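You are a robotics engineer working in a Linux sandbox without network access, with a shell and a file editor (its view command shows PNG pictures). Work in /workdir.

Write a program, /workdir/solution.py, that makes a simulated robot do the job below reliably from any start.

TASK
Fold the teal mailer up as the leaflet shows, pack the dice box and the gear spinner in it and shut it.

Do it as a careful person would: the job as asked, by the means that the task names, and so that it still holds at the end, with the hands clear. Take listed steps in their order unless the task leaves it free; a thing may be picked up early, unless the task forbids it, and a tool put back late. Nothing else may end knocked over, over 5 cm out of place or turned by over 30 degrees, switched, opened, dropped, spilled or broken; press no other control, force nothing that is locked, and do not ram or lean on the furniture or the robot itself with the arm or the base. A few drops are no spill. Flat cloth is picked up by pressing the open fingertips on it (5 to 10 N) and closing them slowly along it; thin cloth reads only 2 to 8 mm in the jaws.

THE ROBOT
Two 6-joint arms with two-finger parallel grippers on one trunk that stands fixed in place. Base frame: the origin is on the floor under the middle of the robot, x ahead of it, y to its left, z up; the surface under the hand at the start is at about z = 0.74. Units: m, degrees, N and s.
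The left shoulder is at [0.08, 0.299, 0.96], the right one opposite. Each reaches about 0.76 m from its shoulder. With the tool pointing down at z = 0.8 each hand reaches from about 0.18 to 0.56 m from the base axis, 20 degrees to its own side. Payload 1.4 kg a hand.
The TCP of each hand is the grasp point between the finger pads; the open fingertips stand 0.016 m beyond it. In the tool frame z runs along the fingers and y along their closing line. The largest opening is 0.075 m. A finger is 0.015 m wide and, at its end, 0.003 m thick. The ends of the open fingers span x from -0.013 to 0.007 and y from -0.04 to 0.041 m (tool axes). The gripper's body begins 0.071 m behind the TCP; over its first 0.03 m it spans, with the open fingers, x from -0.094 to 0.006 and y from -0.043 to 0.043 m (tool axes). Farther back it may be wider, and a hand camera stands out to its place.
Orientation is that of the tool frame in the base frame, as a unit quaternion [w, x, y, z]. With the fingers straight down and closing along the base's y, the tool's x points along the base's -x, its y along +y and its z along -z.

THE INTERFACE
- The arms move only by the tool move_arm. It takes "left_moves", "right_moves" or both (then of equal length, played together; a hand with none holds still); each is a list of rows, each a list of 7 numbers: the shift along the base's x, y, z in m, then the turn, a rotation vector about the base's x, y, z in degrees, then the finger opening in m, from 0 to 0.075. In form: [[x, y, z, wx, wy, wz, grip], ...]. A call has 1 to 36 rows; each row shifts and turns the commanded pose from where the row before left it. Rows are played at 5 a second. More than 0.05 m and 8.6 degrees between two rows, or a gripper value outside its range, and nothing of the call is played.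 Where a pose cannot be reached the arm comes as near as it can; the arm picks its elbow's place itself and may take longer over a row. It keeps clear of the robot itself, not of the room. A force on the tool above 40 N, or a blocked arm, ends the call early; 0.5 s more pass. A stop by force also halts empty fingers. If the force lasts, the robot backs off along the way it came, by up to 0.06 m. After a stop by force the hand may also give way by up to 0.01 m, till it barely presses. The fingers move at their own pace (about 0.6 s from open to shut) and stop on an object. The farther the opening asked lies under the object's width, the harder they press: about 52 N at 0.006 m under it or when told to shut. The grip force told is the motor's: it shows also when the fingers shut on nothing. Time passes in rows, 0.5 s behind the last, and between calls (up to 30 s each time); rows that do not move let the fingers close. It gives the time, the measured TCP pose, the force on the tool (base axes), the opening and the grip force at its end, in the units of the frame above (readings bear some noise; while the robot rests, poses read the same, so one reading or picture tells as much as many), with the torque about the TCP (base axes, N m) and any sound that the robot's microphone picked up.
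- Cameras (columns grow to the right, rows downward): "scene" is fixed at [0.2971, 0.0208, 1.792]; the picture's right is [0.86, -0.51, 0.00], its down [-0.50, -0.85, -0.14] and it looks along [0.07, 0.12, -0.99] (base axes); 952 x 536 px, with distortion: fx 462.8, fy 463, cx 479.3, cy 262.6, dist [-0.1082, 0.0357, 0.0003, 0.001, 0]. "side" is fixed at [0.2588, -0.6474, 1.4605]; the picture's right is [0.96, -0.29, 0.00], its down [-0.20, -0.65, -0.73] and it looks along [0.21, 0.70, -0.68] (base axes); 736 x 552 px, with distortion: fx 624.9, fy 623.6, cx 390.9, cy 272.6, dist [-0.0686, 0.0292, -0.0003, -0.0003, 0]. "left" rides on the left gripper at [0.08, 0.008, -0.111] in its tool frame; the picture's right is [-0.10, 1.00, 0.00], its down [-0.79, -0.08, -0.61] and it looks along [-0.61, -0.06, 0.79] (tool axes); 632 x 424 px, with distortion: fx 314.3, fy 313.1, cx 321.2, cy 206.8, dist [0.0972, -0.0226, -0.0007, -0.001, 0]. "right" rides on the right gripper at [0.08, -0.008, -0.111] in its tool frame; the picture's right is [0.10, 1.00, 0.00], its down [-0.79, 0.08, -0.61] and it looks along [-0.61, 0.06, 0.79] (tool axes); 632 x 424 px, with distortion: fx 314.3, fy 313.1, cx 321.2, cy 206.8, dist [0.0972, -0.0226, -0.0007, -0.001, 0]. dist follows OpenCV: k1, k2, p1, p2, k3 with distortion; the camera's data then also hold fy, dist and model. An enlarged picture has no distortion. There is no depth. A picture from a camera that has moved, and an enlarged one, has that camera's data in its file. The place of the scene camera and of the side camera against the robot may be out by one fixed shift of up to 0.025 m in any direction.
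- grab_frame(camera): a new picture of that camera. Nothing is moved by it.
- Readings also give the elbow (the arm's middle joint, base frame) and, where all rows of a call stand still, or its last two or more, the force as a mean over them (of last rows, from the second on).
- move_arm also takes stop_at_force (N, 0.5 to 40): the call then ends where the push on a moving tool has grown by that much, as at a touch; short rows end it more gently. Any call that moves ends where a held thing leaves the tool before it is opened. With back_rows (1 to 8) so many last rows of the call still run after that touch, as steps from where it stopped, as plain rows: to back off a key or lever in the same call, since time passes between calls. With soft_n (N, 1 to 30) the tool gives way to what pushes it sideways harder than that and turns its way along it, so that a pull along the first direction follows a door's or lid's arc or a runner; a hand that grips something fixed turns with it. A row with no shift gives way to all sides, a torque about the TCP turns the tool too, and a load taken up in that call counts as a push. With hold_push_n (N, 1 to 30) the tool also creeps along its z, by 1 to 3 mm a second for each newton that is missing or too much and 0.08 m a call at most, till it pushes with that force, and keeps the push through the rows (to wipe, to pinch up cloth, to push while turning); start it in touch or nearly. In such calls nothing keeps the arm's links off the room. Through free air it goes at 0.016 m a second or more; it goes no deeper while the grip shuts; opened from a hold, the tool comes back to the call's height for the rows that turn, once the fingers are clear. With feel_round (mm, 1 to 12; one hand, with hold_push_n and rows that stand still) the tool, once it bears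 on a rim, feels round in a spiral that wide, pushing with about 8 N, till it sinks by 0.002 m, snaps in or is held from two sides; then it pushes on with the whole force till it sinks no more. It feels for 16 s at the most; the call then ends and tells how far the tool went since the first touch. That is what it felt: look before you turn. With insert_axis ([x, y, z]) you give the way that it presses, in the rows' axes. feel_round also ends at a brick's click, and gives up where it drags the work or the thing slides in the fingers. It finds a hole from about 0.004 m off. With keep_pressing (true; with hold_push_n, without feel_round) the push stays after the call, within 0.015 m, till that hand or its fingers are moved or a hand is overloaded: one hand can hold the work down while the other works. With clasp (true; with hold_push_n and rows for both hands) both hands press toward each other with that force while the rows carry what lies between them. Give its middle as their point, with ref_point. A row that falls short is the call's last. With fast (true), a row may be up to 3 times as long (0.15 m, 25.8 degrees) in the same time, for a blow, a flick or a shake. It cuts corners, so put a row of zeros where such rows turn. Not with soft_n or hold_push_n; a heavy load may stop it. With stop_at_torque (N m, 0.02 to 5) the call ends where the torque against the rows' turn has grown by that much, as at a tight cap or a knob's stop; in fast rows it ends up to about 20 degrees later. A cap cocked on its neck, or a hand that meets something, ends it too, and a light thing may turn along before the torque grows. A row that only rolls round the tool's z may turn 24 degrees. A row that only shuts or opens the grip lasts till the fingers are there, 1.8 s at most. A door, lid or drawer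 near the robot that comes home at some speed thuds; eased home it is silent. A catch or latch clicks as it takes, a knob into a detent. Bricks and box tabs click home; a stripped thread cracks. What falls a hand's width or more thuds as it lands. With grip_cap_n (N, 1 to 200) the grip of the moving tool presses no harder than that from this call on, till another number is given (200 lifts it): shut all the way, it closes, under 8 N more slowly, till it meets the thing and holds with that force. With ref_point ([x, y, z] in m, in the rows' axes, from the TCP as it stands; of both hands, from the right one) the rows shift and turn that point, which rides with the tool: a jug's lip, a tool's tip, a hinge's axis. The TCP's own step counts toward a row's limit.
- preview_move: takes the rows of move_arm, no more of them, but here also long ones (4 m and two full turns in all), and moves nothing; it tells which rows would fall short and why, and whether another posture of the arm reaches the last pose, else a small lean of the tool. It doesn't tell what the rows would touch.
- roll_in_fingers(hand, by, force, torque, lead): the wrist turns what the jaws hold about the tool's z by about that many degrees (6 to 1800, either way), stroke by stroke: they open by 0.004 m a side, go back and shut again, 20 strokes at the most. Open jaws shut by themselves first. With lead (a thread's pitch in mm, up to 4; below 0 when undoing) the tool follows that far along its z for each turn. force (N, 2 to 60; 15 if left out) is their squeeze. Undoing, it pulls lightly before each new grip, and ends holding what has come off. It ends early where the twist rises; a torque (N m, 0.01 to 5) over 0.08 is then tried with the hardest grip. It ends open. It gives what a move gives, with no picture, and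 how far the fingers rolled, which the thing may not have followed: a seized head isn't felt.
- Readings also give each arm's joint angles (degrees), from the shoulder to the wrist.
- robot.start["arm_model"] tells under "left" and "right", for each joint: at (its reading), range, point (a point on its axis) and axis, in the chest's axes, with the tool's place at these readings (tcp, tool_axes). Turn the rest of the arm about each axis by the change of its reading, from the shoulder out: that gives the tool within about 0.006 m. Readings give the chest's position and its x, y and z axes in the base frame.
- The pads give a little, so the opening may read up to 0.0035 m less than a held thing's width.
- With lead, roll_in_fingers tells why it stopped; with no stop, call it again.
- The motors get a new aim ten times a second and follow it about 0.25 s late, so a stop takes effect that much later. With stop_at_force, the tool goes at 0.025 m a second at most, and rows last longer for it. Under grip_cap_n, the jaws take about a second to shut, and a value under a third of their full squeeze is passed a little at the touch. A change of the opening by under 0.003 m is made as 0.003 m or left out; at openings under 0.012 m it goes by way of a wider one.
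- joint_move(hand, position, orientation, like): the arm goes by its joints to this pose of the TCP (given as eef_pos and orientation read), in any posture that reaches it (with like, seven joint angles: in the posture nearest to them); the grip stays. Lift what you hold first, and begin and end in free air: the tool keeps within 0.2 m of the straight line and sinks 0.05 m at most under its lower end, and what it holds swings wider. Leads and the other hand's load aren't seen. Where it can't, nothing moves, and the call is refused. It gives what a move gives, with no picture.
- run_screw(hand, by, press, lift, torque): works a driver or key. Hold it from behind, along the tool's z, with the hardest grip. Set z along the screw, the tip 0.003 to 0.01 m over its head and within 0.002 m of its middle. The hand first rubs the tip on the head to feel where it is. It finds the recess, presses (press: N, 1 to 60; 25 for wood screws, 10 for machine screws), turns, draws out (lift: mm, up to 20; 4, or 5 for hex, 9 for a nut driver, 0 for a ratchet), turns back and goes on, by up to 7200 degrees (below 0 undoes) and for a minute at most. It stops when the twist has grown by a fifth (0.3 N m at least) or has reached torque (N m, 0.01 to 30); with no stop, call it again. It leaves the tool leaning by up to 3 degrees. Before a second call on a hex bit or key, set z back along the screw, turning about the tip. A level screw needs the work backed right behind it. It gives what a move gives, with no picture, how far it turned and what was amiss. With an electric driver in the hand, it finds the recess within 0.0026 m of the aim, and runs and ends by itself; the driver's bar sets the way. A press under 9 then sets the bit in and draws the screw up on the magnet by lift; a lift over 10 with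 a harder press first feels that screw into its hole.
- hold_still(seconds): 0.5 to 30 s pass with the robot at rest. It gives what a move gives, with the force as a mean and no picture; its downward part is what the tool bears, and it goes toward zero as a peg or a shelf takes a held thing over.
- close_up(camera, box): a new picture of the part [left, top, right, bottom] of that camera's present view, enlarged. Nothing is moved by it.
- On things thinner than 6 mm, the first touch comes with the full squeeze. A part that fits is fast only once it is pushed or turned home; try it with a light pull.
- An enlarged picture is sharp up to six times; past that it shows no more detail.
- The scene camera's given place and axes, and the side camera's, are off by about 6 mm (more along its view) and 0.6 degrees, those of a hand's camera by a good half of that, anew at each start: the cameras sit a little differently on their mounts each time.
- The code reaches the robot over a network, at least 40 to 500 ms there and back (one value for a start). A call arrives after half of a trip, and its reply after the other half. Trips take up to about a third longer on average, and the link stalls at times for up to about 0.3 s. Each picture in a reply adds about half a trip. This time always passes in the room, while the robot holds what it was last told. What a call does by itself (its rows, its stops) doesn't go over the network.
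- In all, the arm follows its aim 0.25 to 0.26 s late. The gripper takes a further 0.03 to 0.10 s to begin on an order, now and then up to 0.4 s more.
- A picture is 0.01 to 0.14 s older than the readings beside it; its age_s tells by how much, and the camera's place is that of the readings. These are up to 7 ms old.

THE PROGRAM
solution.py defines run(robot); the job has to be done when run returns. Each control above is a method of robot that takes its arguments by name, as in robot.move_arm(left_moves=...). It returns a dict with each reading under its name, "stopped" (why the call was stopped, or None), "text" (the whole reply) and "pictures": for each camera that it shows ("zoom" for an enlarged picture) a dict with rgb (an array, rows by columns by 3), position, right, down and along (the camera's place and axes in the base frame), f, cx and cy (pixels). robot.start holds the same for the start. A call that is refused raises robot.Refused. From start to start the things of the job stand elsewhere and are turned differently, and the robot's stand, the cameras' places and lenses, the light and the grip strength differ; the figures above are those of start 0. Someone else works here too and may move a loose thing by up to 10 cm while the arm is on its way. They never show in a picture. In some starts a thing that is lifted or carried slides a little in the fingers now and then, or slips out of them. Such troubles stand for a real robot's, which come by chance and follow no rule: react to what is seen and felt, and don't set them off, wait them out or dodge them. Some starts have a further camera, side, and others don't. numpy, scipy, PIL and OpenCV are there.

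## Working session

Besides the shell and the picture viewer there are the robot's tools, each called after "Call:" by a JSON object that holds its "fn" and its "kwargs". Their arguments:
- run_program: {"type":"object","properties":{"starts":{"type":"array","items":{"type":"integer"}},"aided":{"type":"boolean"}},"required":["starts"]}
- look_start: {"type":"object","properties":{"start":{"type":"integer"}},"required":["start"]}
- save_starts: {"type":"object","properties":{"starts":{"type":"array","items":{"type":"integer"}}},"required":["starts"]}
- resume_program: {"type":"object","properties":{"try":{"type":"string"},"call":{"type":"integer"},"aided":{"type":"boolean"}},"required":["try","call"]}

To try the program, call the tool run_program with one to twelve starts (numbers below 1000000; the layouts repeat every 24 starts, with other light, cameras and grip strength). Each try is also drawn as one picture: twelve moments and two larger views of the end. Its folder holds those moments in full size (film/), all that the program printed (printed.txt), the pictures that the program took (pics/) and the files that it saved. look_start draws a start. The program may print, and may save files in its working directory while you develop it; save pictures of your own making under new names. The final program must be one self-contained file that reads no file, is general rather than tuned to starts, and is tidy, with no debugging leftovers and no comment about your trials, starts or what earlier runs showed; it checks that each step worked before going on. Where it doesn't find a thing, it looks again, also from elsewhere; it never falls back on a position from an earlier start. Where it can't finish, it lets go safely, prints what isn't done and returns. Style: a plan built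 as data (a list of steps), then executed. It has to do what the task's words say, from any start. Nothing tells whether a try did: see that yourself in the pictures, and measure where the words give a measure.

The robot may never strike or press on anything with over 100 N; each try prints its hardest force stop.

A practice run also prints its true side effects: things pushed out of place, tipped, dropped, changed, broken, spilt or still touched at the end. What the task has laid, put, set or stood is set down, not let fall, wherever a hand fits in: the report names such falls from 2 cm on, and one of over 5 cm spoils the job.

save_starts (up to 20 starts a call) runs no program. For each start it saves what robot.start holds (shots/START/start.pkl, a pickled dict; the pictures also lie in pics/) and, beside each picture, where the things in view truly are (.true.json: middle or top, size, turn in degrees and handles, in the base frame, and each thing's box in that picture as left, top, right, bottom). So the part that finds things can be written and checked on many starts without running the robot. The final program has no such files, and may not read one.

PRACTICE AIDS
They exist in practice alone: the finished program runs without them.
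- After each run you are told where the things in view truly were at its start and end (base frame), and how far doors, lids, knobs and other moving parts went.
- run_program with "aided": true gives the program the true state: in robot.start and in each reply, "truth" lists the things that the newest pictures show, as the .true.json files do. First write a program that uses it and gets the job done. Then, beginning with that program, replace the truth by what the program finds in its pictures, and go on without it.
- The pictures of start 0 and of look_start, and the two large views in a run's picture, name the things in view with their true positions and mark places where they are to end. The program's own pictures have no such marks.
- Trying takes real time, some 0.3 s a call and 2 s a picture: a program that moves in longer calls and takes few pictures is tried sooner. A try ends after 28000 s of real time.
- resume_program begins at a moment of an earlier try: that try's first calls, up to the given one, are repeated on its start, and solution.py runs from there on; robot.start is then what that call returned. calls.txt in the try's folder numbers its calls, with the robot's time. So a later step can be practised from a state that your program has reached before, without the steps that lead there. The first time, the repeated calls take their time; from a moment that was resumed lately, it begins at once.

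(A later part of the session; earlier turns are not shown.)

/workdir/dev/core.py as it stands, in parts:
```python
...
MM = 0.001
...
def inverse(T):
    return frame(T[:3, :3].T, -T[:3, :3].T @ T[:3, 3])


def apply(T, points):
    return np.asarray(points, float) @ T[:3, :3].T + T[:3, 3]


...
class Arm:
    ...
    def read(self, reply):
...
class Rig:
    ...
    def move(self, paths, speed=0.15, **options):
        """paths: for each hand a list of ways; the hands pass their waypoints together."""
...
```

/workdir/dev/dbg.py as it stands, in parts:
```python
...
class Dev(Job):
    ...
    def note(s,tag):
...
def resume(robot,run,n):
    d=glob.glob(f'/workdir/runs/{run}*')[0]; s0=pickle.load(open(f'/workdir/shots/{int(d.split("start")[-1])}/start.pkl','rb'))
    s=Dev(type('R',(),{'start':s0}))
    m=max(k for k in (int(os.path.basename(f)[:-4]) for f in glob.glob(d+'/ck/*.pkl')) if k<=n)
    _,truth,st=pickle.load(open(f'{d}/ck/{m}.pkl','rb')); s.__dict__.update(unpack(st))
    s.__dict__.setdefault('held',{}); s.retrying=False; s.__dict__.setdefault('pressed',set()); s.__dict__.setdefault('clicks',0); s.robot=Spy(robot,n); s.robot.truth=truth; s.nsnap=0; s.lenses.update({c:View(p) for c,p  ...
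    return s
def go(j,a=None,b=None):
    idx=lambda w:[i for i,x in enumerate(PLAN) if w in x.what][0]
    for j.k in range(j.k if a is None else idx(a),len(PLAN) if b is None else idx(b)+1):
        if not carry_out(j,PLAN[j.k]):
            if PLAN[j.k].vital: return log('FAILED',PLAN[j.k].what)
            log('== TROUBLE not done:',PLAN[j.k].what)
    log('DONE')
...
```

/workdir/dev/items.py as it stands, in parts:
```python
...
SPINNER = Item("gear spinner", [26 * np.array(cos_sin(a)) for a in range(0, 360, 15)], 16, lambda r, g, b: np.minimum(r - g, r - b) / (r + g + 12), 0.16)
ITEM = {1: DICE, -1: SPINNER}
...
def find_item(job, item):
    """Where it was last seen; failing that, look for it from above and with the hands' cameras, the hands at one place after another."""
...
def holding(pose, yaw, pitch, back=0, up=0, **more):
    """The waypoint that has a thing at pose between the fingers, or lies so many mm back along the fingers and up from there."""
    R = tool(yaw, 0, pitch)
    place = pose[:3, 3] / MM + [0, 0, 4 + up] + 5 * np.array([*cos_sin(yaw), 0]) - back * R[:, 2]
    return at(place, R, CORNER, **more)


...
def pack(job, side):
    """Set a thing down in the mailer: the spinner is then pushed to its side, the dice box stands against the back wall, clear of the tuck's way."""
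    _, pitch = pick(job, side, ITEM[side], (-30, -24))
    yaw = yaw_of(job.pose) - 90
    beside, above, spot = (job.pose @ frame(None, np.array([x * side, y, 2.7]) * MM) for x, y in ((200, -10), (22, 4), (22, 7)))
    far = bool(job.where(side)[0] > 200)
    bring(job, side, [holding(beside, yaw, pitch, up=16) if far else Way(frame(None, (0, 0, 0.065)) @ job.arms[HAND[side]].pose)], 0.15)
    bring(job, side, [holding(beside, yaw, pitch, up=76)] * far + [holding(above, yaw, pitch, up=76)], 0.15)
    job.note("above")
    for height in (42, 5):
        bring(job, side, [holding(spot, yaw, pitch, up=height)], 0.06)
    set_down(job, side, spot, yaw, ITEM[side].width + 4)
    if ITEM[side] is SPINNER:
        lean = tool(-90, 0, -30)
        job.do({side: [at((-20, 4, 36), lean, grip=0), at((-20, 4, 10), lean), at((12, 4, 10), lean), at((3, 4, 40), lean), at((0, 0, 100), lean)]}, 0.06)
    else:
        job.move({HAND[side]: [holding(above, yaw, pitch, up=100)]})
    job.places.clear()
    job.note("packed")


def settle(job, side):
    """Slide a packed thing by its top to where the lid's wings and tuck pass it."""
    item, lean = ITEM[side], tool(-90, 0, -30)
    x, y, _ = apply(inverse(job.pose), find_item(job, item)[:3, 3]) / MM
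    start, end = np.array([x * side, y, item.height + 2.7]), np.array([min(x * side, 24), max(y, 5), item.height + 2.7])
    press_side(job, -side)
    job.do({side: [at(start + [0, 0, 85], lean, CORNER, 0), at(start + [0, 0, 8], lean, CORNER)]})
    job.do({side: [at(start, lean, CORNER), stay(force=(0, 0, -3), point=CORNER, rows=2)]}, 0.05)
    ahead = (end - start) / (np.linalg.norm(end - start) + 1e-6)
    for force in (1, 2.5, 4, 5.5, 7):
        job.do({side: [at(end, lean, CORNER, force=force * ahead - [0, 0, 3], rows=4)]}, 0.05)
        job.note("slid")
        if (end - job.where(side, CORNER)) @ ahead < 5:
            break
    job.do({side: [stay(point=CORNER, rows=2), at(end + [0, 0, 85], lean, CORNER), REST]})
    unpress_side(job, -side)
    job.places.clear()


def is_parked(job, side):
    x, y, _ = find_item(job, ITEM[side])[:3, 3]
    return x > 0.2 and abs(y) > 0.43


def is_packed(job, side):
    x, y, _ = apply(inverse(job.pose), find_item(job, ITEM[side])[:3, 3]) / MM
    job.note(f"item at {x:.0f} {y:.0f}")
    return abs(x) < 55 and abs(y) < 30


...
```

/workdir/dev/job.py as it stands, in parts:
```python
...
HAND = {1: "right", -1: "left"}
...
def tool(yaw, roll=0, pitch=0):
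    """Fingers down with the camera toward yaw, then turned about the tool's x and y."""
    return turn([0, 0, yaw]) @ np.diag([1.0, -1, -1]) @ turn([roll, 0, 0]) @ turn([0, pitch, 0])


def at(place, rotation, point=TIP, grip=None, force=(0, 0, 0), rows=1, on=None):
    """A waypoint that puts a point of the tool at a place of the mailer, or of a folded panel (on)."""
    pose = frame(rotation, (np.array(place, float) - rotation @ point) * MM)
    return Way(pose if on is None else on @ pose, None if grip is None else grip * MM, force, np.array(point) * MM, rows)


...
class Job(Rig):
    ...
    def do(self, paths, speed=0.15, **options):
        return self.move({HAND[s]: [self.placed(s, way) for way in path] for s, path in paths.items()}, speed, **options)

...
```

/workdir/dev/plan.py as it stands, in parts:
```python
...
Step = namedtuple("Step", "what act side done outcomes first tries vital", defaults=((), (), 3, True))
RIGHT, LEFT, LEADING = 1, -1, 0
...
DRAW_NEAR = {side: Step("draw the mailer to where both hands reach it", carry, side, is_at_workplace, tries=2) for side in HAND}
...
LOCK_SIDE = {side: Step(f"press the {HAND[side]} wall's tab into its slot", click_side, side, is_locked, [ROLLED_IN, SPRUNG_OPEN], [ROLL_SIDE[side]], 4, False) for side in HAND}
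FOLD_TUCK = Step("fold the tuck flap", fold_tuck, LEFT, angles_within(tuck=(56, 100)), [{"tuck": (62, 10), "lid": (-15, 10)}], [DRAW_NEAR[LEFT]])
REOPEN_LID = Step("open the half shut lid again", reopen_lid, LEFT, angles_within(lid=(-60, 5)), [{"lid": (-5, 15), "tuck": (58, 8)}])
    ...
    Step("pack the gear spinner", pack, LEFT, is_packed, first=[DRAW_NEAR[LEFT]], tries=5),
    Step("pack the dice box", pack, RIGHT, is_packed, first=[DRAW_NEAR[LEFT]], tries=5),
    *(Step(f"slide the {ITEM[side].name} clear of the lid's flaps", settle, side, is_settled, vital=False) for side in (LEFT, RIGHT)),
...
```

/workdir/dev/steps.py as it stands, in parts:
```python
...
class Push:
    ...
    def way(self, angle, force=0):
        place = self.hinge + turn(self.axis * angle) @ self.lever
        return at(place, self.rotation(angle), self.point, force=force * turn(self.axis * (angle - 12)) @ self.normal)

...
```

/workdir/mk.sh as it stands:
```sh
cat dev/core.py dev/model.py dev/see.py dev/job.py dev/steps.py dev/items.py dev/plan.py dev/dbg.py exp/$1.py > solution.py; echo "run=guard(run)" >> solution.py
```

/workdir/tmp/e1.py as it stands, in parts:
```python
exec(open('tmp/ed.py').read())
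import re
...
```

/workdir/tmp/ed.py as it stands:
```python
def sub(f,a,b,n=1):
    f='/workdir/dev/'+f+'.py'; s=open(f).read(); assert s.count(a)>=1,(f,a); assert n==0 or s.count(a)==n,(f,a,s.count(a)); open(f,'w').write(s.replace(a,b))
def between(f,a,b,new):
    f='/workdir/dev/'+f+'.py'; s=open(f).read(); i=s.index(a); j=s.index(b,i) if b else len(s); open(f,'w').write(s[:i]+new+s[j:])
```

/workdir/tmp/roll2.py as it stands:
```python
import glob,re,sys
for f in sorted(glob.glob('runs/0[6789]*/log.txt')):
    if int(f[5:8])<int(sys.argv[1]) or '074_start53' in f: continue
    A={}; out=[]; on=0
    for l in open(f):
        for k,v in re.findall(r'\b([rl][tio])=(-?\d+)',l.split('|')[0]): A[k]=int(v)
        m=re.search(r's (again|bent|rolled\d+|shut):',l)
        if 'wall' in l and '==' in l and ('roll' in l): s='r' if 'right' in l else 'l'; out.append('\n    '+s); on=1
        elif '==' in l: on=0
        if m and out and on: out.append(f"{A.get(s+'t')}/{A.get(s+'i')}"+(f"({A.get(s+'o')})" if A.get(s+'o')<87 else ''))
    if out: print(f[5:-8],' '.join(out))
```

Call:
{"fn": "resume_program", "kwargs": {"try": "097_start116", "call": 458, "aided": true}}

```text
start 116: the program ran to its end; ended at 845 s after 4 calls; force stops 0; side effects: order dice is still touched; picture: runs/098_start116/film.png
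truly, at the start (base frame, m): teal mailer middle [0.337, -0.017, 0.741], turned -85.0 degrees; dice box middle [0.276, -0.355, 0.749], turned 45.0 degrees; teal mailer inside top [0.341, -0.016, 0.743], turned -85.0 degrees; gear spinner middle [0.428, 0.367, 0.748], turned 6.0 degrees; teal mailer left inner wall middle [0.322, 0.164, 0.741], turned to -0.0 degrees (shut 90.0, open 0.0); teal mailer left wall top middle [0.325, 0.131, 0.741], turned to -0.0 degrees (shut 90.0, open 0.0); teal mailer left outer wall middle [0.328, 0.097, 0.741], turned to -0.0 degrees (shut 90.0, open 0.0); teal mailer left front ear middle [0.248, 0.079, 0.741], turned to -0.0 degrees (shut 90.0, open 0.0); teal mailer right front ear middle [0.265, -0.125, 0.741], turned to -0.0 degrees (shut 90.0, open 0.0); teal mailer right wall top middle [0.349, -0.164, 0.741], turned to -0.0 degrees (shut 90.0, open 0.0); teal mailer left back ear middle [0.409, 0.092, 0.741], turned to 0.0 degrees (shut 90.0, open 0.0); teal mailer right outer wall middle [0.346, -0.13, 0.741], turned to -0.0 degrees (shut 90.0, open 0.0); teal mailer right inner wall middle [0.351, -0.197, 0.741], turned to -0.0 degrees (shut 90.0, open 0.0); teal mailer front wall middle [0.255, -0.023, 0.741], turned to 0.0 degrees (shut 90.0, open 0.0); teal mailer right back ear middle [0.425, -0.112, 0.741], turned to 0.0 degrees (shut 90.0, open 0.0); teal mailer left lid wing middle [0.491, 0.09, 0.741], turned to 0.0 degrees (shut 90.0, open 0.0)
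truly, at the end (base frame, m): teal mailer middle [0.428, -0.004, 0.741], turned -89.0 degrees; dice box middle [0.436, -0.021, 0.768], turned 0.0 degrees; teal mailer inside top [0.432, -0.004, 0.743], turned -89.0 degrees; gear spinner middle [0.437, 0.023, 0.751], turned -34.0 degrees; teal mailer back wall middle [0.48, -0.003, 0.772], turned to 89.3 degrees (shut 90.0, open 0.0); teal mailer front wall middle [0.376, -0.005, 0.772], turned to 89.4 degrees (shut 90.0, open 0.0); teal mailer right inner wall middle [0.429, -0.081, 0.772], turned to 85.9 degrees (shut 90.0, open 0.0); teal mailer right wall top middle [0.429, -0.085, 0.802], turned to 93.4 degrees (shut 90.0, open 0.0); teal mailer right outer wall middle [0.429, -0.088, 0.772], turned to 89.6 degrees (shut 90.0, open 0.0); teal mailer right front ear middle [0.4, -0.085, 0.771], turned to 89.4 degrees (shut 90.0, open 0.0); teal mailer left inner wall middle [0.426, 0.072, 0.772], turned to 85.2 degrees (shut 90.0, open 0.0); teal mailer lid middle [0.49, -0.003, 0.852], turned to -10.3 degrees (shut 90.0, open 0.0); teal mailer left wall top middle [0.426, 0.076, 0.802], turned to 94.1 degrees (shut 90.0, open 0.0); teal mailer left outer wall middle [0.426, 0.079, 0.772], turned to 89.6 degrees (shut 90.0, open 0.0); teal mailer left back ear middle [0.456, 0.076, 0.771], turned to 89.4 degrees (shut 90.0, open 0.0); teal mailer left front ear middle [0.397, 0.075, 0.771], turned to 89.4 degrees (shut 90.0, open 0.0)
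truly, parts that move: teal mailer left inner wall turns from 90 (shut) to 0 (open) degrees: -0 at the start, -0.1 to 105.6 on the way, 85.2 at the end; teal mailer left wall top turns from 90 (shut) to 0 (open) degrees: -0 at the start, -0 to 98.5 on the way, 94.1 at the end; teal mailer left outer wall turns from 90 (shut) to 0 (open) degrees: -0 at the start, -0.1 to 90.4 on the way, 89.6 at the end; teal mailer left front ear turns from 90 (shut) to 0 (open) degrees: -0 at the start, -14.5 to 166.4 on the way, 89.4 at the end; teal mailer right front ear turns from 90 (shut) to 0 (open) degrees: -0 at the start, -14.5 to 165 on the way, 89.4 at the end; teal mailer right wall top turns from 90 (shut) to 0 (open) degrees: -0 at the start, -0 to 97.2 on the way, 93.4 at the end; teal mailer left back ear turns from 90 (shut) to 0 (open) degrees: 0 at the start, -2.4 to 162 on the way, 89.4 at the end; teal mailer right outer wall turns from 90 (shut) to 0 (open) degrees: -0 at the start, -0.1 to 103.5 on the way, 89.6 at the end
```

```bash
cd /workdir && d=$(ls -d runs/* | tail -1); cat $d/log.txt | cut -c1-250; ls $d
```

```text
back=89 front=89 ri=86 rt=93 ro=90 rbe=89 rfe=89 li=85 lid=-10 lt=94 lo=90 lbe=89 lfe=89
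[ 0.4275 -0.0042] -88.95545433385112
dice box [16.9  8.2 28. ] 0.0 1 [0.084, 0.046, 0.018]
gear spinner [-27.1  10.   11. ] -34.0 0 [0.052, 0.052, 0.016]
dice box [16.9  8.2 28. ] 0.0 1 [0.084, 0.046, 0.018]
gear spinner [-27.1  10.   11. ] -34.0 0 [0.052, 0.052, 0.016]
dice box [16.9  8.2 28. ] 0.0 1 [0.084, 0.046, 0.018]
gear spinner [-27.1  10.   11. ] -34.0 0 [0.052, 0.052, 0.016]
left [-250.6898  -66.7795  311.2   ] [-0.8, -1.0, 0.2] 0.0751
right [20.927   2.9805 38.6   ] [-2.3, 0.3, 5.8] 0.0452
calls.txt
film
film.png
log.txt
pics
printed.txt
solution.py
v_left.png
v_right.png
v_scene.png
```

```bash
cd /workdir && grep -h -A0 "item at\|slid:.*\[\[-\?[0-9]\{1,2\}\.\|== slide the gear\|== pack the dice" runs/071_start{13,17,20}/log.txt runs/075_start53/log.txt | sed 's/|.*\[\[/[[/' | cut -c1-110 | head -60; grep -n "def bodies" -A14 dev/core.py; grep -n "def press_side" -A17 dev/steps.py
```

```text
[421] 826s item at -452 -19:  [[463.0, -2.0], [-449.0, -17.0]]
--
[440] 864s item at -41 7:  [[461.0, -12.0], [-44.0, 7.0]]
--
[443] 864s item at 447 -14:  [[461.0, -12.0], [-44.0, 7.0]]
[443] == pack the dice box
--
[466] 897s item at 24 4:  [[21.0, 5.0], [-44.0, 7.0]]
--
[468] == slide the gear spinner clear of the lid's flaps
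--
[473] 913s slid: rt=95 [[24.0, 5.0], [-25.0, 8.0]]
--
[439] 734s item at -464 13:  [[457.0, -14.0], [-460.0, 18.0]]
--
[458] 773s item at -34 19:  [[457.0, -14.0], [-33.0, 19.0]]
--
[461] 773s item at 456 -13:  [[457.0, -14.0], [-33.0, 19.0]]
[461] == pack the dice box
--
[480] 799s item at 26 3:  [[26.0, 6.0], [-33.0, 19.0]]
--
[482] == slide the gear spinner clear of the lid's flaps
--
[487] 813s slid:  [[26.0, 5.0], [-29.0, 19.0]]
--
[409] 789s item at -458 15:  [[458.0, -22.0], [-454.0, 20.0]]
--
[428] 831s item at -36 10:  [[462.0, -14.0], [-37.0, 9.0]]
--
[431] 831s item at 439 -17:  [[462.0, -14.0], [-37.0, 9.0]]
[431] == pack the dice box
--
[464] 867s item at 11 5:  [[22.0, 8.0], [-37.0, 9.0]]
--
[466] == slide the gear spinner clear of the lid's flaps
--
[471] 880s slid:  [[27.0, 7.0], [-22.0, 10.0]]
280:    def bodies(self):
281-        """The corners of the fingers and of the gripper's body, with a margin."""
282-        cuts = [[(x, self.width / MM / 2 + y, z) for x in (7, heel) for y in (-2, thick)] for z, heel, thick in ((18, -9, 5), (-13, -36, 11), (-66, -94, 34))]
283-        parts = [np.multiply(a + b, [1, sign, 1]) for a, b in zip(cuts, cuts[1:]) for sign in (1, -1)]
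284-        parts.append([(x, y, z) for x in (9, -96) for y in (-62, 62) for z in (-58, -100)])
285-        return [apply(self.pose, np.array(corners) * MM) for corners in parts]
286-
287-
288-def calibrate(arms, sightings, mailer):
289-    """Fit both arms' errors to sightings (side, joints, heading, tool pose on the mailer); gives the mailer's pose."""
290-    starts = {"left": 0, "right": 30}
291-    spread = np.r_[np.tile(np.r_[Arm.ERROR_SPREAD, Arm.TOOL_SPREAD], 2), 0.1, 0.1, 0.3]
292-    noise = np.r_[[0.7 * MM] * 3, [np.radians(0.13)] * 3]
293-    for _ in range(4):
294-        now = np.concatenate([*(np.r_[arms[s].errors - Arm.ERROR_MEAN, arms[s].tool] for s in starts), np.zeros(3)])
510:def press_side(job, side):
511-    """Hold the mailer down on the top of a side wall, near the front, where the lid comes last."""
512-    lean = tool(0, 0, -65)
513-    for x in (76.5, 73):
514-        job.do({side: [at((120, -28, 90), lean, CORNER, 30), at((100, -28, 76), lean, CORNER), at((x, -28, 72), lean, CORNER)]})
515-        bear_down(job, side, at((x, -28, 60.5), lean, CORNER, rows=2), (0, 0, -14))
516-        job.note("side pressed")
517-        if job.where(side, CORNER)[2] > 48:
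518-            return
519-        job.do({side: [at((125, -40, 60), lean, CORNER)]}, 0.08)
520-    raise Trouble(f"the {HAND[side]} hand has slipped off the wall")
521-
522-
523-def unpress_side(job, side):
524-    lean = tool(0, 0, -65)
525-    job.do({side: [at((78, -28, 64), lean, CORNER, rows=3), at((95, -28, 74), lean, CORNER), at((130, -28, 100), lean), REST]})
526-
527-
```

```bash
cd /workdir && python3 - <<'E'
exec(open('tmp/ed.py').read())
sub('items','''    """Set a thing down in the mailer: the spinner is then pushed to its side, the dice box stands against the back wall, clear of the tuck's way."""''',
'''    """Set a thing down in its half of the mailer, toward the back wall, clear of the tuck's way."""''')
sub('items','''    if ITEM[side] is SPINNER:
        lean = tool(-90, 0, -30)
        job.do({side: [at((-20, 4, 36), lean, grip=0), at((-20, 4, 10), lean), at((12, 4, 10), lean), at((3, 4, 40), lean), at((0, 0, 100), lean)]}, 0.06)
    else:
        job.move({HAND[side]: [holding(above, yaw, pitch, up=100)]})
''','''    job.move({HAND[side]: [holding(above, yaw, pitch, up=100)]})
''')
sub('items','''def settle(job, side):
    """Slide a packed thing by its top to where the lid's wings and tuck pass it."""
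    item, lean = ITEM[side], tool(-90, 0, -30)
    x, y, _ = apply(inverse(job.pose), find_item(job, item)[:3, 3]) / MM
    start, end = np.array([x * side, y, item.height + 2.7]), np.array([min(x * side, 24), max(y, 5), item.height + 2.7])
''','''def item_place(job, side):
    """Where this hand's thing lies in the mailer's frame, mirrored like the moves."""
    return apply(inverse(job.pose), find_item(job, ITEM[side])[:3, 3])[:2] * [side, 1] / MM


def slide_item(job, side, goal):
    """Slide a packed thing by its top, while the other hand holds the mailer."""
    lean = tool(-90, 0, -30)
    start, end = (np.array([*place, ITEM[side].height + 2.7]) for place in (item_place(job, side), goal))
''')
sub('items','''def is_parked(job, side):''','''def make_room(job, side):
    slide_item(job, side, (48, 5))


def settle(job, side):
    """Bring a packed thing to where the lid's wings and tuck pass it."""
    x, y = item_place(job, side)
    slide_item(job, side, (min(x, 24), max(y, 5)))


def is_parked(job, side):''')
sub('items','''    x, y, _ = apply(inverse(job.pose), find_item(job, ITEM[side])[:3, 3]) / MM
    job.note(f"item at {x:.0f} {y:.0f}")
    return abs(x) < 55 and abs(y) < 30
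''','''    x, y = item_place(job, side)
    job.note(f"item at {x:.0f} {y:.0f}")
    return abs(x) < 55 and abs(y) < 30


def leaves_room(job, side):
    job.note(f"item leaves {item_place(job, side)}")
    return item_place(job, side)[0] > 40
''')
sub('plan','''FOLD_TUCK = Step(''','''MAKE_ROOM = Step("slide the gear spinner aside to make room", make_room, LEFT, leaves_room, first=[DRAW_NEAR[LEFT]], tries=2)
FOLD_TUCK = Step(''')
sub('plan','''pack, RIGHT, is_packed, first=[DRAW_NEAR[LEFT]], tries=5)''','''pack, RIGHT, is_packed, first=[MAKE_ROOM, DRAW_NEAR[LEFT]], tries=5)''')
E
cat > exp/g2.py <<'E'
def run(robot):
    j=resume(robot,'071_start17',439); go(j,'pack the gear spinner','slide the dice box')
E
sh mk.sh g2
```

```text
(no output)
```

Call:
{"fn": "resume_program", "kwargs": {"try": "071_start17", "call": 439, "aided": true}}

```text
refused: try: one of 092_start110, 093_start100, 094_start100, 095_start100, 096_start100, 097_start116, 097_start128, 097_start134, 097_start114, 097_start113, 097_start111, 098_start116
```

```bash
cd /workdir && grep -v '^$' $(ls -d runs/* | tail -1)/log.txt | cut -c1-170
```

```text
back=89 front=89 ri=86 rt=93 ro=90 rbe=89 rfe=89 li=85 lid=-10 lt=94 lo=90 lbe=89 lfe=89
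[ 0.4275 -0.0042] -88.95545433385112
dice box [16.9  8.2 28. ] 0.0 1 [0.084, 0.046, 0.018]
gear spinner [-27.1  10.   11. ] -34.0 0 [0.052, 0.052, 0.016]
dice box [16.9  8.2 28. ] 0.0 1 [0.084, 0.046, 0.018]
gear spinner [-27.1  10.   11. ] -34.0 0 [0.052, 0.052, 0.016]
dice box [16.9  8.2 28. ] 0.0 1 [0.084, 0.046, 0.018]
gear spinner [-27.1  10.   11. ] -34.0 0 [0.052, 0.052, 0.016]
left [-250.6898  -66.7795  311.2   ] [-0.8, -1.0, 0.2] 0.0751
right [20.927   2.9805 38.6   ] [-2.3, 0.3, 5.8] 0.0452
```

```bash
cd /workdir && sh mk.sh g1
```

```text
(no output)
```

Call:
{"fn": "save_starts", "kwargs": {"starts": [116,109]}}

```text
shots/116: start.pkl, pics/000_scene.true.json, pics/000_right.true.json, pics/000_left.true.json, pics/000_side.true.json
shots/109: start.pkl, pics/000_scene.true.json, pics/000_right.true.json, pics/000_left.true.json, pics/000_side.true.json
```

Call:
{"fn": "run_program", "kwargs": {"starts": [116,109], "aided": true}}

```text
start 116: the program ran to its end; ended at 1141 s after 619 calls; force stops 0; side effects: none; picture: runs/100_start116/film.png
truly, at the start (base frame, m): teal mailer middle [0.337, -0.017, 0.741], turned -85.0 degrees; dice box middle [0.276, -0.355, 0.749], turned 45.0 degrees; teal mailer inside top [0.341, -0.016, 0.743], turned -85.0 degrees; gear spinner middle [0.428, 0.367, 0.748], turned 6.0 degrees; teal mailer left inner wall middle [0.322, 0.164, 0.741], turned to -0.0 degrees (shut 90.0, open 0.0); teal mailer left wall top middle [0.325, 0.131, 0.741], turned to -0.0 degrees (shut 90.0, open 0.0); teal mailer left outer wall middle [0.328, 0.097, 0.741], turned to -0.0 degrees (shut 90.0, open 0.0); teal mailer left front ear middle [0.248, 0.079, 0.741], turned to -0.0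 degrees (shut 90.0, open 0.0); teal mailer right front ear middle [0.265, -0.125, 0.741], turned to -0.0 degrees (shut 90.0, open 0.0); teal mailer right wall top middle [0.349, -0.164, 0.741], turned to -0.0 degrees (shut 90.0, open 0.0); teal mailer left back ear middle [0.409, 0.092, 0.741], turned to 0.0 degrees (shut 90.0, open 0.0); teal mailer right outer wall middle [0.346, -0.13, 0.741], turned to -0.0 degrees (shut 90.0, open 0.0); teal mailer right inner wall middle [0.351, -0.197, 0.741], turned to -0.0 degrees (shut 90.0, open 0.0); teal mailer front wall middle [0.255, -0.023, 0.741], turned to 0.0 degrees (shut 90.0, open 0.0); teal mailer right back ear middle [0.425, -0.112, 0.741], turned to 0.0 degrees (shut 90.0, open 0.0); teal mailer left lid wing middle [0.491, 0.09, 0.741], turned to 0.0 degrees (shut 90.0, open 0.0)
truly, at the end (base frame, m): teal mailer middle [0.417, -0.012, 0.741], turned -91.0 degrees; dice box middle [0.421, -0.034, 0.752], turned -1.0 degrees; teal mailer inside top [0.421, -0.012, 0.743], turned -91.0 degrees; gear spinner middle [0.427, 0.015, 0.751], turned -31.0 degrees; teal mailer left wall top middle [0.419, 0.068, 0.802], turned to 93.3 degrees (shut 90.0, open 0.0); teal mailer right wall top middle [0.416, -0.092, 0.802], turned to 94.6 degrees (shut 90.0, open 0.0); teal mailer left front ear middle [0.389, 0.068, 0.771], turned to 89.4 degrees (shut 90.0, open 0.0); teal mailer left outer wall middle [0.419, 0.071, 0.772], turned to 89.6 degrees (shut 90.0, open 0.0); teal mailer right front ear middle [0.387, -0.092, 0.771], turned to 89.4 degrees (shut 90.0, open 0.0); teal mailer right outer wall middle [0.416, -0.096, 0.772], turned to 89.6 degrees (shut 90.0, open 0.0); teal mailer left inner wall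 middle [0.419, 0.064, 0.772], turned to 86.1 degrees (shut 90.0, open 0.0); teal mailer left lid wing middle [0.42, 0.056, 0.778], turned to 100.2 degrees (shut 90.0, open 0.0); teal mailer right inner wall middle [0.416, -0.089, 0.772], turned to 84.7 degrees (shut 90.0, open 0.0); teal mailer right lid wing middle [0.418, -0.08, 0.778], turned to 100.5 degrees (shut 90.0, open 0.0); teal mailer left back ear middle [0.447, 0.067, 0.77], turned to 89.5 degrees (shut 90.0, open 0.0); teal mailer right back ear middle [0.444, -0.093, 0.77], turned to 89.5 degrees (shut 90.0, open 0.0)
truly, parts that move: teal mailer left inner wall turns from 90 (shut) to 0 (open) degrees: -0 at the start, -0 to 105.9 on the way, 86.1 at the end; teal mailer left wall top turns from 90 (shut) to 0 (open) degrees: -0 at the start, -0 to 98.3 on the way, 93.3 at the end; teal mailer left outer wall turns from 90 (shut) to 0 (open) degrees: -0 at the start, -0.1 to 90.4 on the way, 89.6 at the end; teal mailer left front ear turns from 90 (shut) to 0 (open) degrees: -0 at the start, -15 to 166.5 on the way, 89.4 at the end; teal mailer right front ear turns from 90 (shut) to 0 (open) degrees: -0 at the start, -15 to 164.8 on the way, 89.4 at the end; teal mailer right wall top turns from 90 (shut) to 0 (open) degrees: -0 at the start, -0 to 97.1 on the way, 94.6 at the end; teal mailer left back ear turns from 90 (shut) to 0 (open) degrees: 0 at the start, -6.4 to 166.9 on the way, 89.5 at the end; teal mailer right outer wall turns from 90 (shut) to 0 (open) degrees: -0 at the start, -0.1 to 104.7 on the way, 89.6 at the end
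0 s: find the flat mailer
83 s: set the gear spinner aside
  broken off: the gear spinner has slipped from the fingers
102 s: set the gear spinner aside
120 s: set the dice box aside
140 s: turn the flat mailer toward the hands
151 s: turn the flat mailer toward the hands
164 s: tip a wing up
184 s: fold the back wall up
240 s: slide the mailer clear of the table's edge
255 s: tip the front wall up
274 s: fold the front wall up
321 s: draw the mailer to where both hands reach it
339 s: fold the left ears in
389 s: fold the right ears in
451 s: tip the right wall up
476 s: tip the right wall up
495 s: fold the right wall up
535 s: push the front wall upright
575 s: roll the right wall in
615 s: press the right wall's tab into its slot
642 s: tip the left wall up
671 s: draw the mailer to where both hands reach it
685 s: tip the left wall up
706 s: fold the left wall up
748 s: roll the left wall in
802 s: press the left wall's tab into its slot
827 s: pack the gear spinner
862 s: slide the gear spinner aside to make room
885 s: pack the dice box
912 s: slide the gear spinner clear of the lid's flaps
935 s: fold the right wing
980 s: fold the left wing
1025 s: fold the tuck flap
1061 s: draw the mailer to where both hands reach it
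1076 s: shut the lid
1110 s: press the lid home

start 109: the program ran to its end; ended at 1251 s after 621 calls; force stops 1, the hardest at 40 N; side effects: none; picture: runs/100_start109/film.png
truly, at the start (base frame, m): teal mailer middle [0.421, -0.161, 0.741], turned -20.0 degrees; dice box middle [0.353, -0.409, 0.749], turned 31.0 degrees; teal mailer inside top [0.422, -0.158, 0.743], turned -20.0 degrees; gear spinner middle [0.427, 0.224, 0.748], turned 135.0 degrees; teal mailer left back ear middle [0.353, -0.05, 0.741], turned to 0.0 degrees (shut 90.0, open 0.0); teal mailer left lid wing middle [0.389, 0.024, 0.741], turned to 0.0 degrees (shut 90.0, open 0.0); teal mailer left inner wall middle [0.251, -0.098, 0.741], turned to -0.0 degrees (shut 90.0, open 0.0); teal mailer left wall top middle [0.282, -0.11, 0.741], turned to -0.0 degrees (shut 90.0, open 0.0); teal mailer left outer wall middle [0.314, -0.122, 0.741], turned to -0.0 degrees (shut 90.0, open 0.0); teal mailer lid middle [0.477, -0.009, 0.741], turned to -0.0 degrees (shut 90.0, open 0.0); teal mailer back wall middle [0.449, -0.084, 0.741], turned to -0.0 degrees (shut 90.0, open 0.0); teal mailer left front ear middle [0.296, -0.201, 0.741], turned to -0.0 degrees (shut 90.0, open 0.0); teal mailer tuck flap middle [0.504, 0.063, 0.741], turned to -0.0 degrees (shut 90.0, open 0.0); teal mailer front wall middle [0.392, -0.238, 0.741], turned to 0.0 degrees (shut 90.0, open 0.0); teal mailer right lid wing middle [0.566, -0.042, 0.741], turned to 0.0 degrees (shut 90.0, open 0.0); teal mailer right back ear middle [0.545, -0.122, 0.741], turned to 0.0 degrees (shut 90.0, open 0.0)
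truly, at the end (base frame, m): teal mailer middle [0.422, 0.012, 0.741], turned -88.0 degrees; dice box middle [0.429, -0.012, 0.752], turned 3.0 degrees; teal mailer inside top [0.426, 0.012, 0.743], turned -88.0 degrees; gear spinner middle [0.427, 0.038, 0.751], turned 125.0 degrees; teal mailer left wall top middle [0.419, 0.092, 0.802], turned to 93.6 degrees (shut 90.0, open 0.0); teal mailer right wall top middle [0.425, -0.068, 0.802], turned to 94.7 degrees (shut 90.0, open 0.0); teal mailer left front ear middle [0.389, 0.091, 0.771], turned to 89.4 degrees (shut 90.0, open 0.0); teal mailer left outer wall middle [0.418, 0.095, 0.772], turned to 89.6 degrees (shut 90.0, open 0.0); teal mailer right front ear middle [0.396, -0.069, 0.771], turned to 89.5 degrees (shut 90.0, open 0.0); teal mailer left lid wing middle [0.42, 0.08, 0.778], turned to 100.5 degrees (shut 90.0, open 0.0); teal mailer left inner wall middle [0.419, 0.088, 0.772], turned to 85.7 degrees (shut 90.0, open 0.0); teal mailer right outer wall middle [0.426, -0.072, 0.772], turned to 89.6 degrees (shut 90.0, open 0.0); teal mailer right inner wall middle [0.425, -0.065, 0.772], turned to 84.6 degrees (shut 90.0, open 0.0); teal mailer right lid wing middle [0.426, -0.056, 0.778], turned to 100.0 degrees (shut 90.0, open 0.0); teal mailer left back ear middle [0.447, 0.093, 0.77], turned to 89.5 degrees (shut 90.0, open 0.0); teal mailer right back ear middle [0.454, -0.067, 0.77], turned to 89.5 degrees (shut 90.0, open 0.0)
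truly, parts that move: teal mailer left back ear turns from 90 (shut) to 0 (open) degrees: 0 at the start, 0 to 157.1 on the way, 89.5 at the end; teal mailer left lid wing turns from 90 (shut) to 0 (open) degrees: 0 at the start, -1.3 to 172 on the way, 100.5 at the end; teal mailer left inner wall turns from 90 (shut) to 0 (open) degrees: -0 at the start, -0 to 109.7 on the way, 85.7 at the end; teal mailer left wall top turns from 90 (shut) to 0 (open) degrees: -0 at the start, -1.5 to 98.3 on the way, 93.6 at the end; teal mailer left outer wall turns from 90 (shut) to 0 (open) degrees: -0 at the start, -0.1 to 90.4 on the way, 89.6 at the end; teal mailer lid turns from 90 (shut) to 0 (open) degrees: -0 at the start, -42.6 to 91.5 on the way, 91.5 at the end; teal mailer back wall turns from 90 (shut) to 0 (open) degrees: -0 at the start, -0 to 127.4 on the way, 91.2 at the end; teal mailer left front ear turns from 90 (shut) to 0 (open) degrees: -0 at the start, -17.7 to 162.2 on the way, 89.4 at the end
0 s: find the flat mailer
99 s: set the gear spinner aside
120 s: set the dice box aside
142 s: turn the flat mailer toward the hands
156 s: turn the flat mailer toward the hands
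170 s: turn the flat mailer toward the hands
185 s: turn the flat mailer toward the hands
199 s: tip a wing up
220 s: fold the back wall up
279 s: slide the mailer clear of the table's edge
295 s: tip the front wall up
315 s: fold the front wall up
  broken off: stopped in row 5 (right hand): the force on the tool passed its limit at 40 N (the readings are from after the stop); the commanded pose is now the measured one
343 s: fold the front wall up
401 s: draw the mailer to where both hands reach it
424 s: fold the left ears in
478 s: fold the right ears in
544 s: tip the right wall up
573 s: fold the right wall up
620 s: push the front wall upright
664 s: roll the right wall in
714 s: press the right wall's tab into its slot
748 s: draw the mailer to where both hands reach it
775 s: tip the left wall up
794 s: tip the left wall up
815 s: fold the left wall up
857 s: roll the left wall in
913 s: press the left wall's tab into its slot
940 s: pack the gear spinner
974 s: slide the gear spinner aside to make room
999 s: pack the dice box
1029 s: slide the gear spinner clear of the lid's flaps
1052 s: fold the right wing
1097 s: fold the left wing
1142 s: fold the tuck flap
1179 s: shut the lid
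1222 s: press the lid home
```

```bash
cd /workdir && for d in $(ls -d runs/* | tail -2); do echo $d; grep -v '^$' $d/log.txt | sed -n '/== pack the gear/,/== fold the right wing/p' | grep -v "SEE\|above\|down\|packed\|reaches\|moved" | cut -c1-150; done; python3 tmp/roll2.py 99
```

```text
runs/100_start109
[461] == pack the gear spinner
[480] 974s item at 20 8:  | d1,0,0[(1, 0)] [[464.0, 8.0], [-23.0, 8.0]]
[484] 974s item at 444 6:  | d1,0,0[(1, 0)] [[464.0, 8.0], [-23.0, 8.0]]
[484] 974s item leaves [20.1294  8.1055]:  | d1,0,0[(1, 0)] [[464.0, 8.0], [-23.0, 8.0]]
[484] == slide the gear spinner aside to make room
[486] 984s side pressed: rt=95 ri=84 | d1,-1,0[(1, 0)] R(74,-23,66) F(0,0,15) w30
[489] 990s slid:  | d1,-1,0 L(47,7,20) F(3,3,2) w0 [[464.0, 9.0], [-48.0, 5.0]]
[497] 999s item leaves [45.1715  5.5388]:  | d1,-1,0[(1, 0)] [[453.0, 5.0], [-49.0, 6.0]]
[497] == pack the dice box
[523] 1029s item at 25 4:  | d1,-1,0[(1, 0)] [[21.0, 5.0], [-49.0, 5.0]]
[525] == slide the gear spinner clear of the lid's flaps
[527] 1037s side pressed:  | d1,0,0 R(75,-23,66) F(0,-1,14) w30
[530] 1043s slid:  | d1,0,0 L(25,8,20) F(-3,-2,1) w0 [[22.0, 5.0], [-27.0, 5.0]]
[540] == fold the right wing
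runs/100_start116
[450] == pack the gear spinner
[469] 862s item at 24 6:  | d1,-1,0[(1, 0)] [[470.0, 2.0], [-25.0, 7.0]]
[472] 862s item at 455 4:  | d1,-1,0[(1, 0)] [[470.0, 2.0], [-25.0, 7.0]]
[472] 862s item leaves [24.0993  6.094 ]:  | d1,-1,0[(1, 0)] [[470.0, 2.0], [-25.0, 7.0]]
[472] == slide the gear spinner aside to make room
[474] 871s side pressed: rt=95 ri=84 | d1,-1,0 R(74,-31,65) F(1,-1,14) w30
[477] 876s slid: back=89 | d1,-1,0 L(46,9,22) F(2,0,3) w0 [[470.0, 3.0], [-48.0, 7.0]]
[485] 885s item leaves [46.9674  6.6108]:  | d1,-1,0 [[470.0, 2.0], [-48.0, 7.0]]
[485] == pack the dice box
[510] 912s item at 22 2:  | d1,-1,0 [[21.0, 4.0], [-48.0, 7.0]]
[512] == slide the gear spinner clear of the lid's flaps
[514] 920s side pressed:  | d1,-1,0 R(74,-30,65) F(1,-1,14) w31
[517] 926s slid:  | d1,-1,0 L(27,11,22) F(-2,0,6) w0 [[21.0, 4.0], [-28.0, 9.0]]
[527] == fold the right wing
```

```bash
cd /workdir && python3 mkfinal.py && cp solution.py final_v5.py && rm -rf dev_bak14 && cp -r dev dev_bak14 && awk 'length>130' solution.py | wc -l && grep -c "job.note" solution.py; wc -l solution.py; python3 -m pyflakes solution.py 2>&1 | head; python3 -c "import ast;ast.parse(open('solution.py').read())"; grep -n -i "front wall\|stopped\|force" runs/100_start109/log.txt | head -30
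```

```text
0
0
1870 solution.py
python3.13: No module named pyflakes
54:[191] == tip the front wall up
56:[200] == fold the front wall up
59:   !! 206 move_arm stopped in row 5 (right hand): the force on the tool passed its limit at 40 N (the readings are from after the stop); the commanded pose is now the measured one stopped in row 5 (right hand): the force on the tool passed its limit at 40 N (the readings are from after the stop); the commanded pose is now the measured one
60:[207] == TROUBLE stopped in row 5 (right hand): the force on the tool passed its limit at 40 N (the readings are from after the stop); the commanded pose is now the measured one
62:[217] == fold the front wall up
122:[344] == push the front wall upright
```

```bash
cd /workdir && sed -n 50,70p runs/100_start109/log.txt | cut -c1-330; grep -n "def fold_front\|def raise_front\|def fold_wall\|fold the front wall up" dev/*.py
```

```text
[180] 277s done: lw=6 | d-5,-4,-3
[184] 279s SEE 446,5,-93 back=77(-6) lw=6
[184] == slide the mailer clear of the table's edge
[191] 295s SEE 481,-55,-96 back=67
[191] == tip the front wall up
[200] 315s SEE 479,-55,-97 front=9
[200] == fold the front wall up

[205] 329s table at 2.7: back=66 front=9 lid=0 | d0,0,0 R(24,-114,11) F(1,-2,8) w26 L(10,22,5) F(2,5,11) w0
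   !! 206 move_arm stopped in row 5 (right hand): the force on the tool passed its limit at 40 N (the readings are from after the stop); the commanded pose is now the measured one stopped in row 5 (right hand): the force on the tool passed its limit at 40 N (the readings are from after the stop); the commanded pose is now the me
[207] == TROUBLE stopped in row 5 (right hand): the force on the tool passed its limit at 40 N (the readings are from after the stop); the commanded pose is now the measured one
[217] 343s SEE 480,-55,-97 
[217] == fold the front wall up

[222] 364s table at 3.2:  | d0,-1,0

[223] 365s under [  26.8 -107.     4.3]: front=11 | d0,-1,0 R(23,-98,13) F(1,-3,3) w26
23>15 f2.0 r52; 33>27 f3.2 r50; 45>44 f4.0 r48; 62>57 f4.2 r46; 75>75 f5.0 r45; 93>93 f5.0 r47; 111>115 f4.9 r52; 133>132 f4.4 r51; 144>139 f4.4 r50; 144>139 f5.2 r50; 144>141 f6.0 r49; 144>141 f6.5 r50; 
[236] 390s over: front=143 rfe=-18 lfe=-18 | d0,2,2 R(23,-6,44) F(2,-7,6) w26

[238] 399s done: rfe=-6 lfe=-6 | d0,2,2
dev/plan.py:73:    Step("fold the front wall up", raise_front, RIGHT, angles_within(front=(60, 95)), [FRONT_UP], [TIP_FRONT], 5),
dev/steps.py:229:def raise_front(job, side):
```

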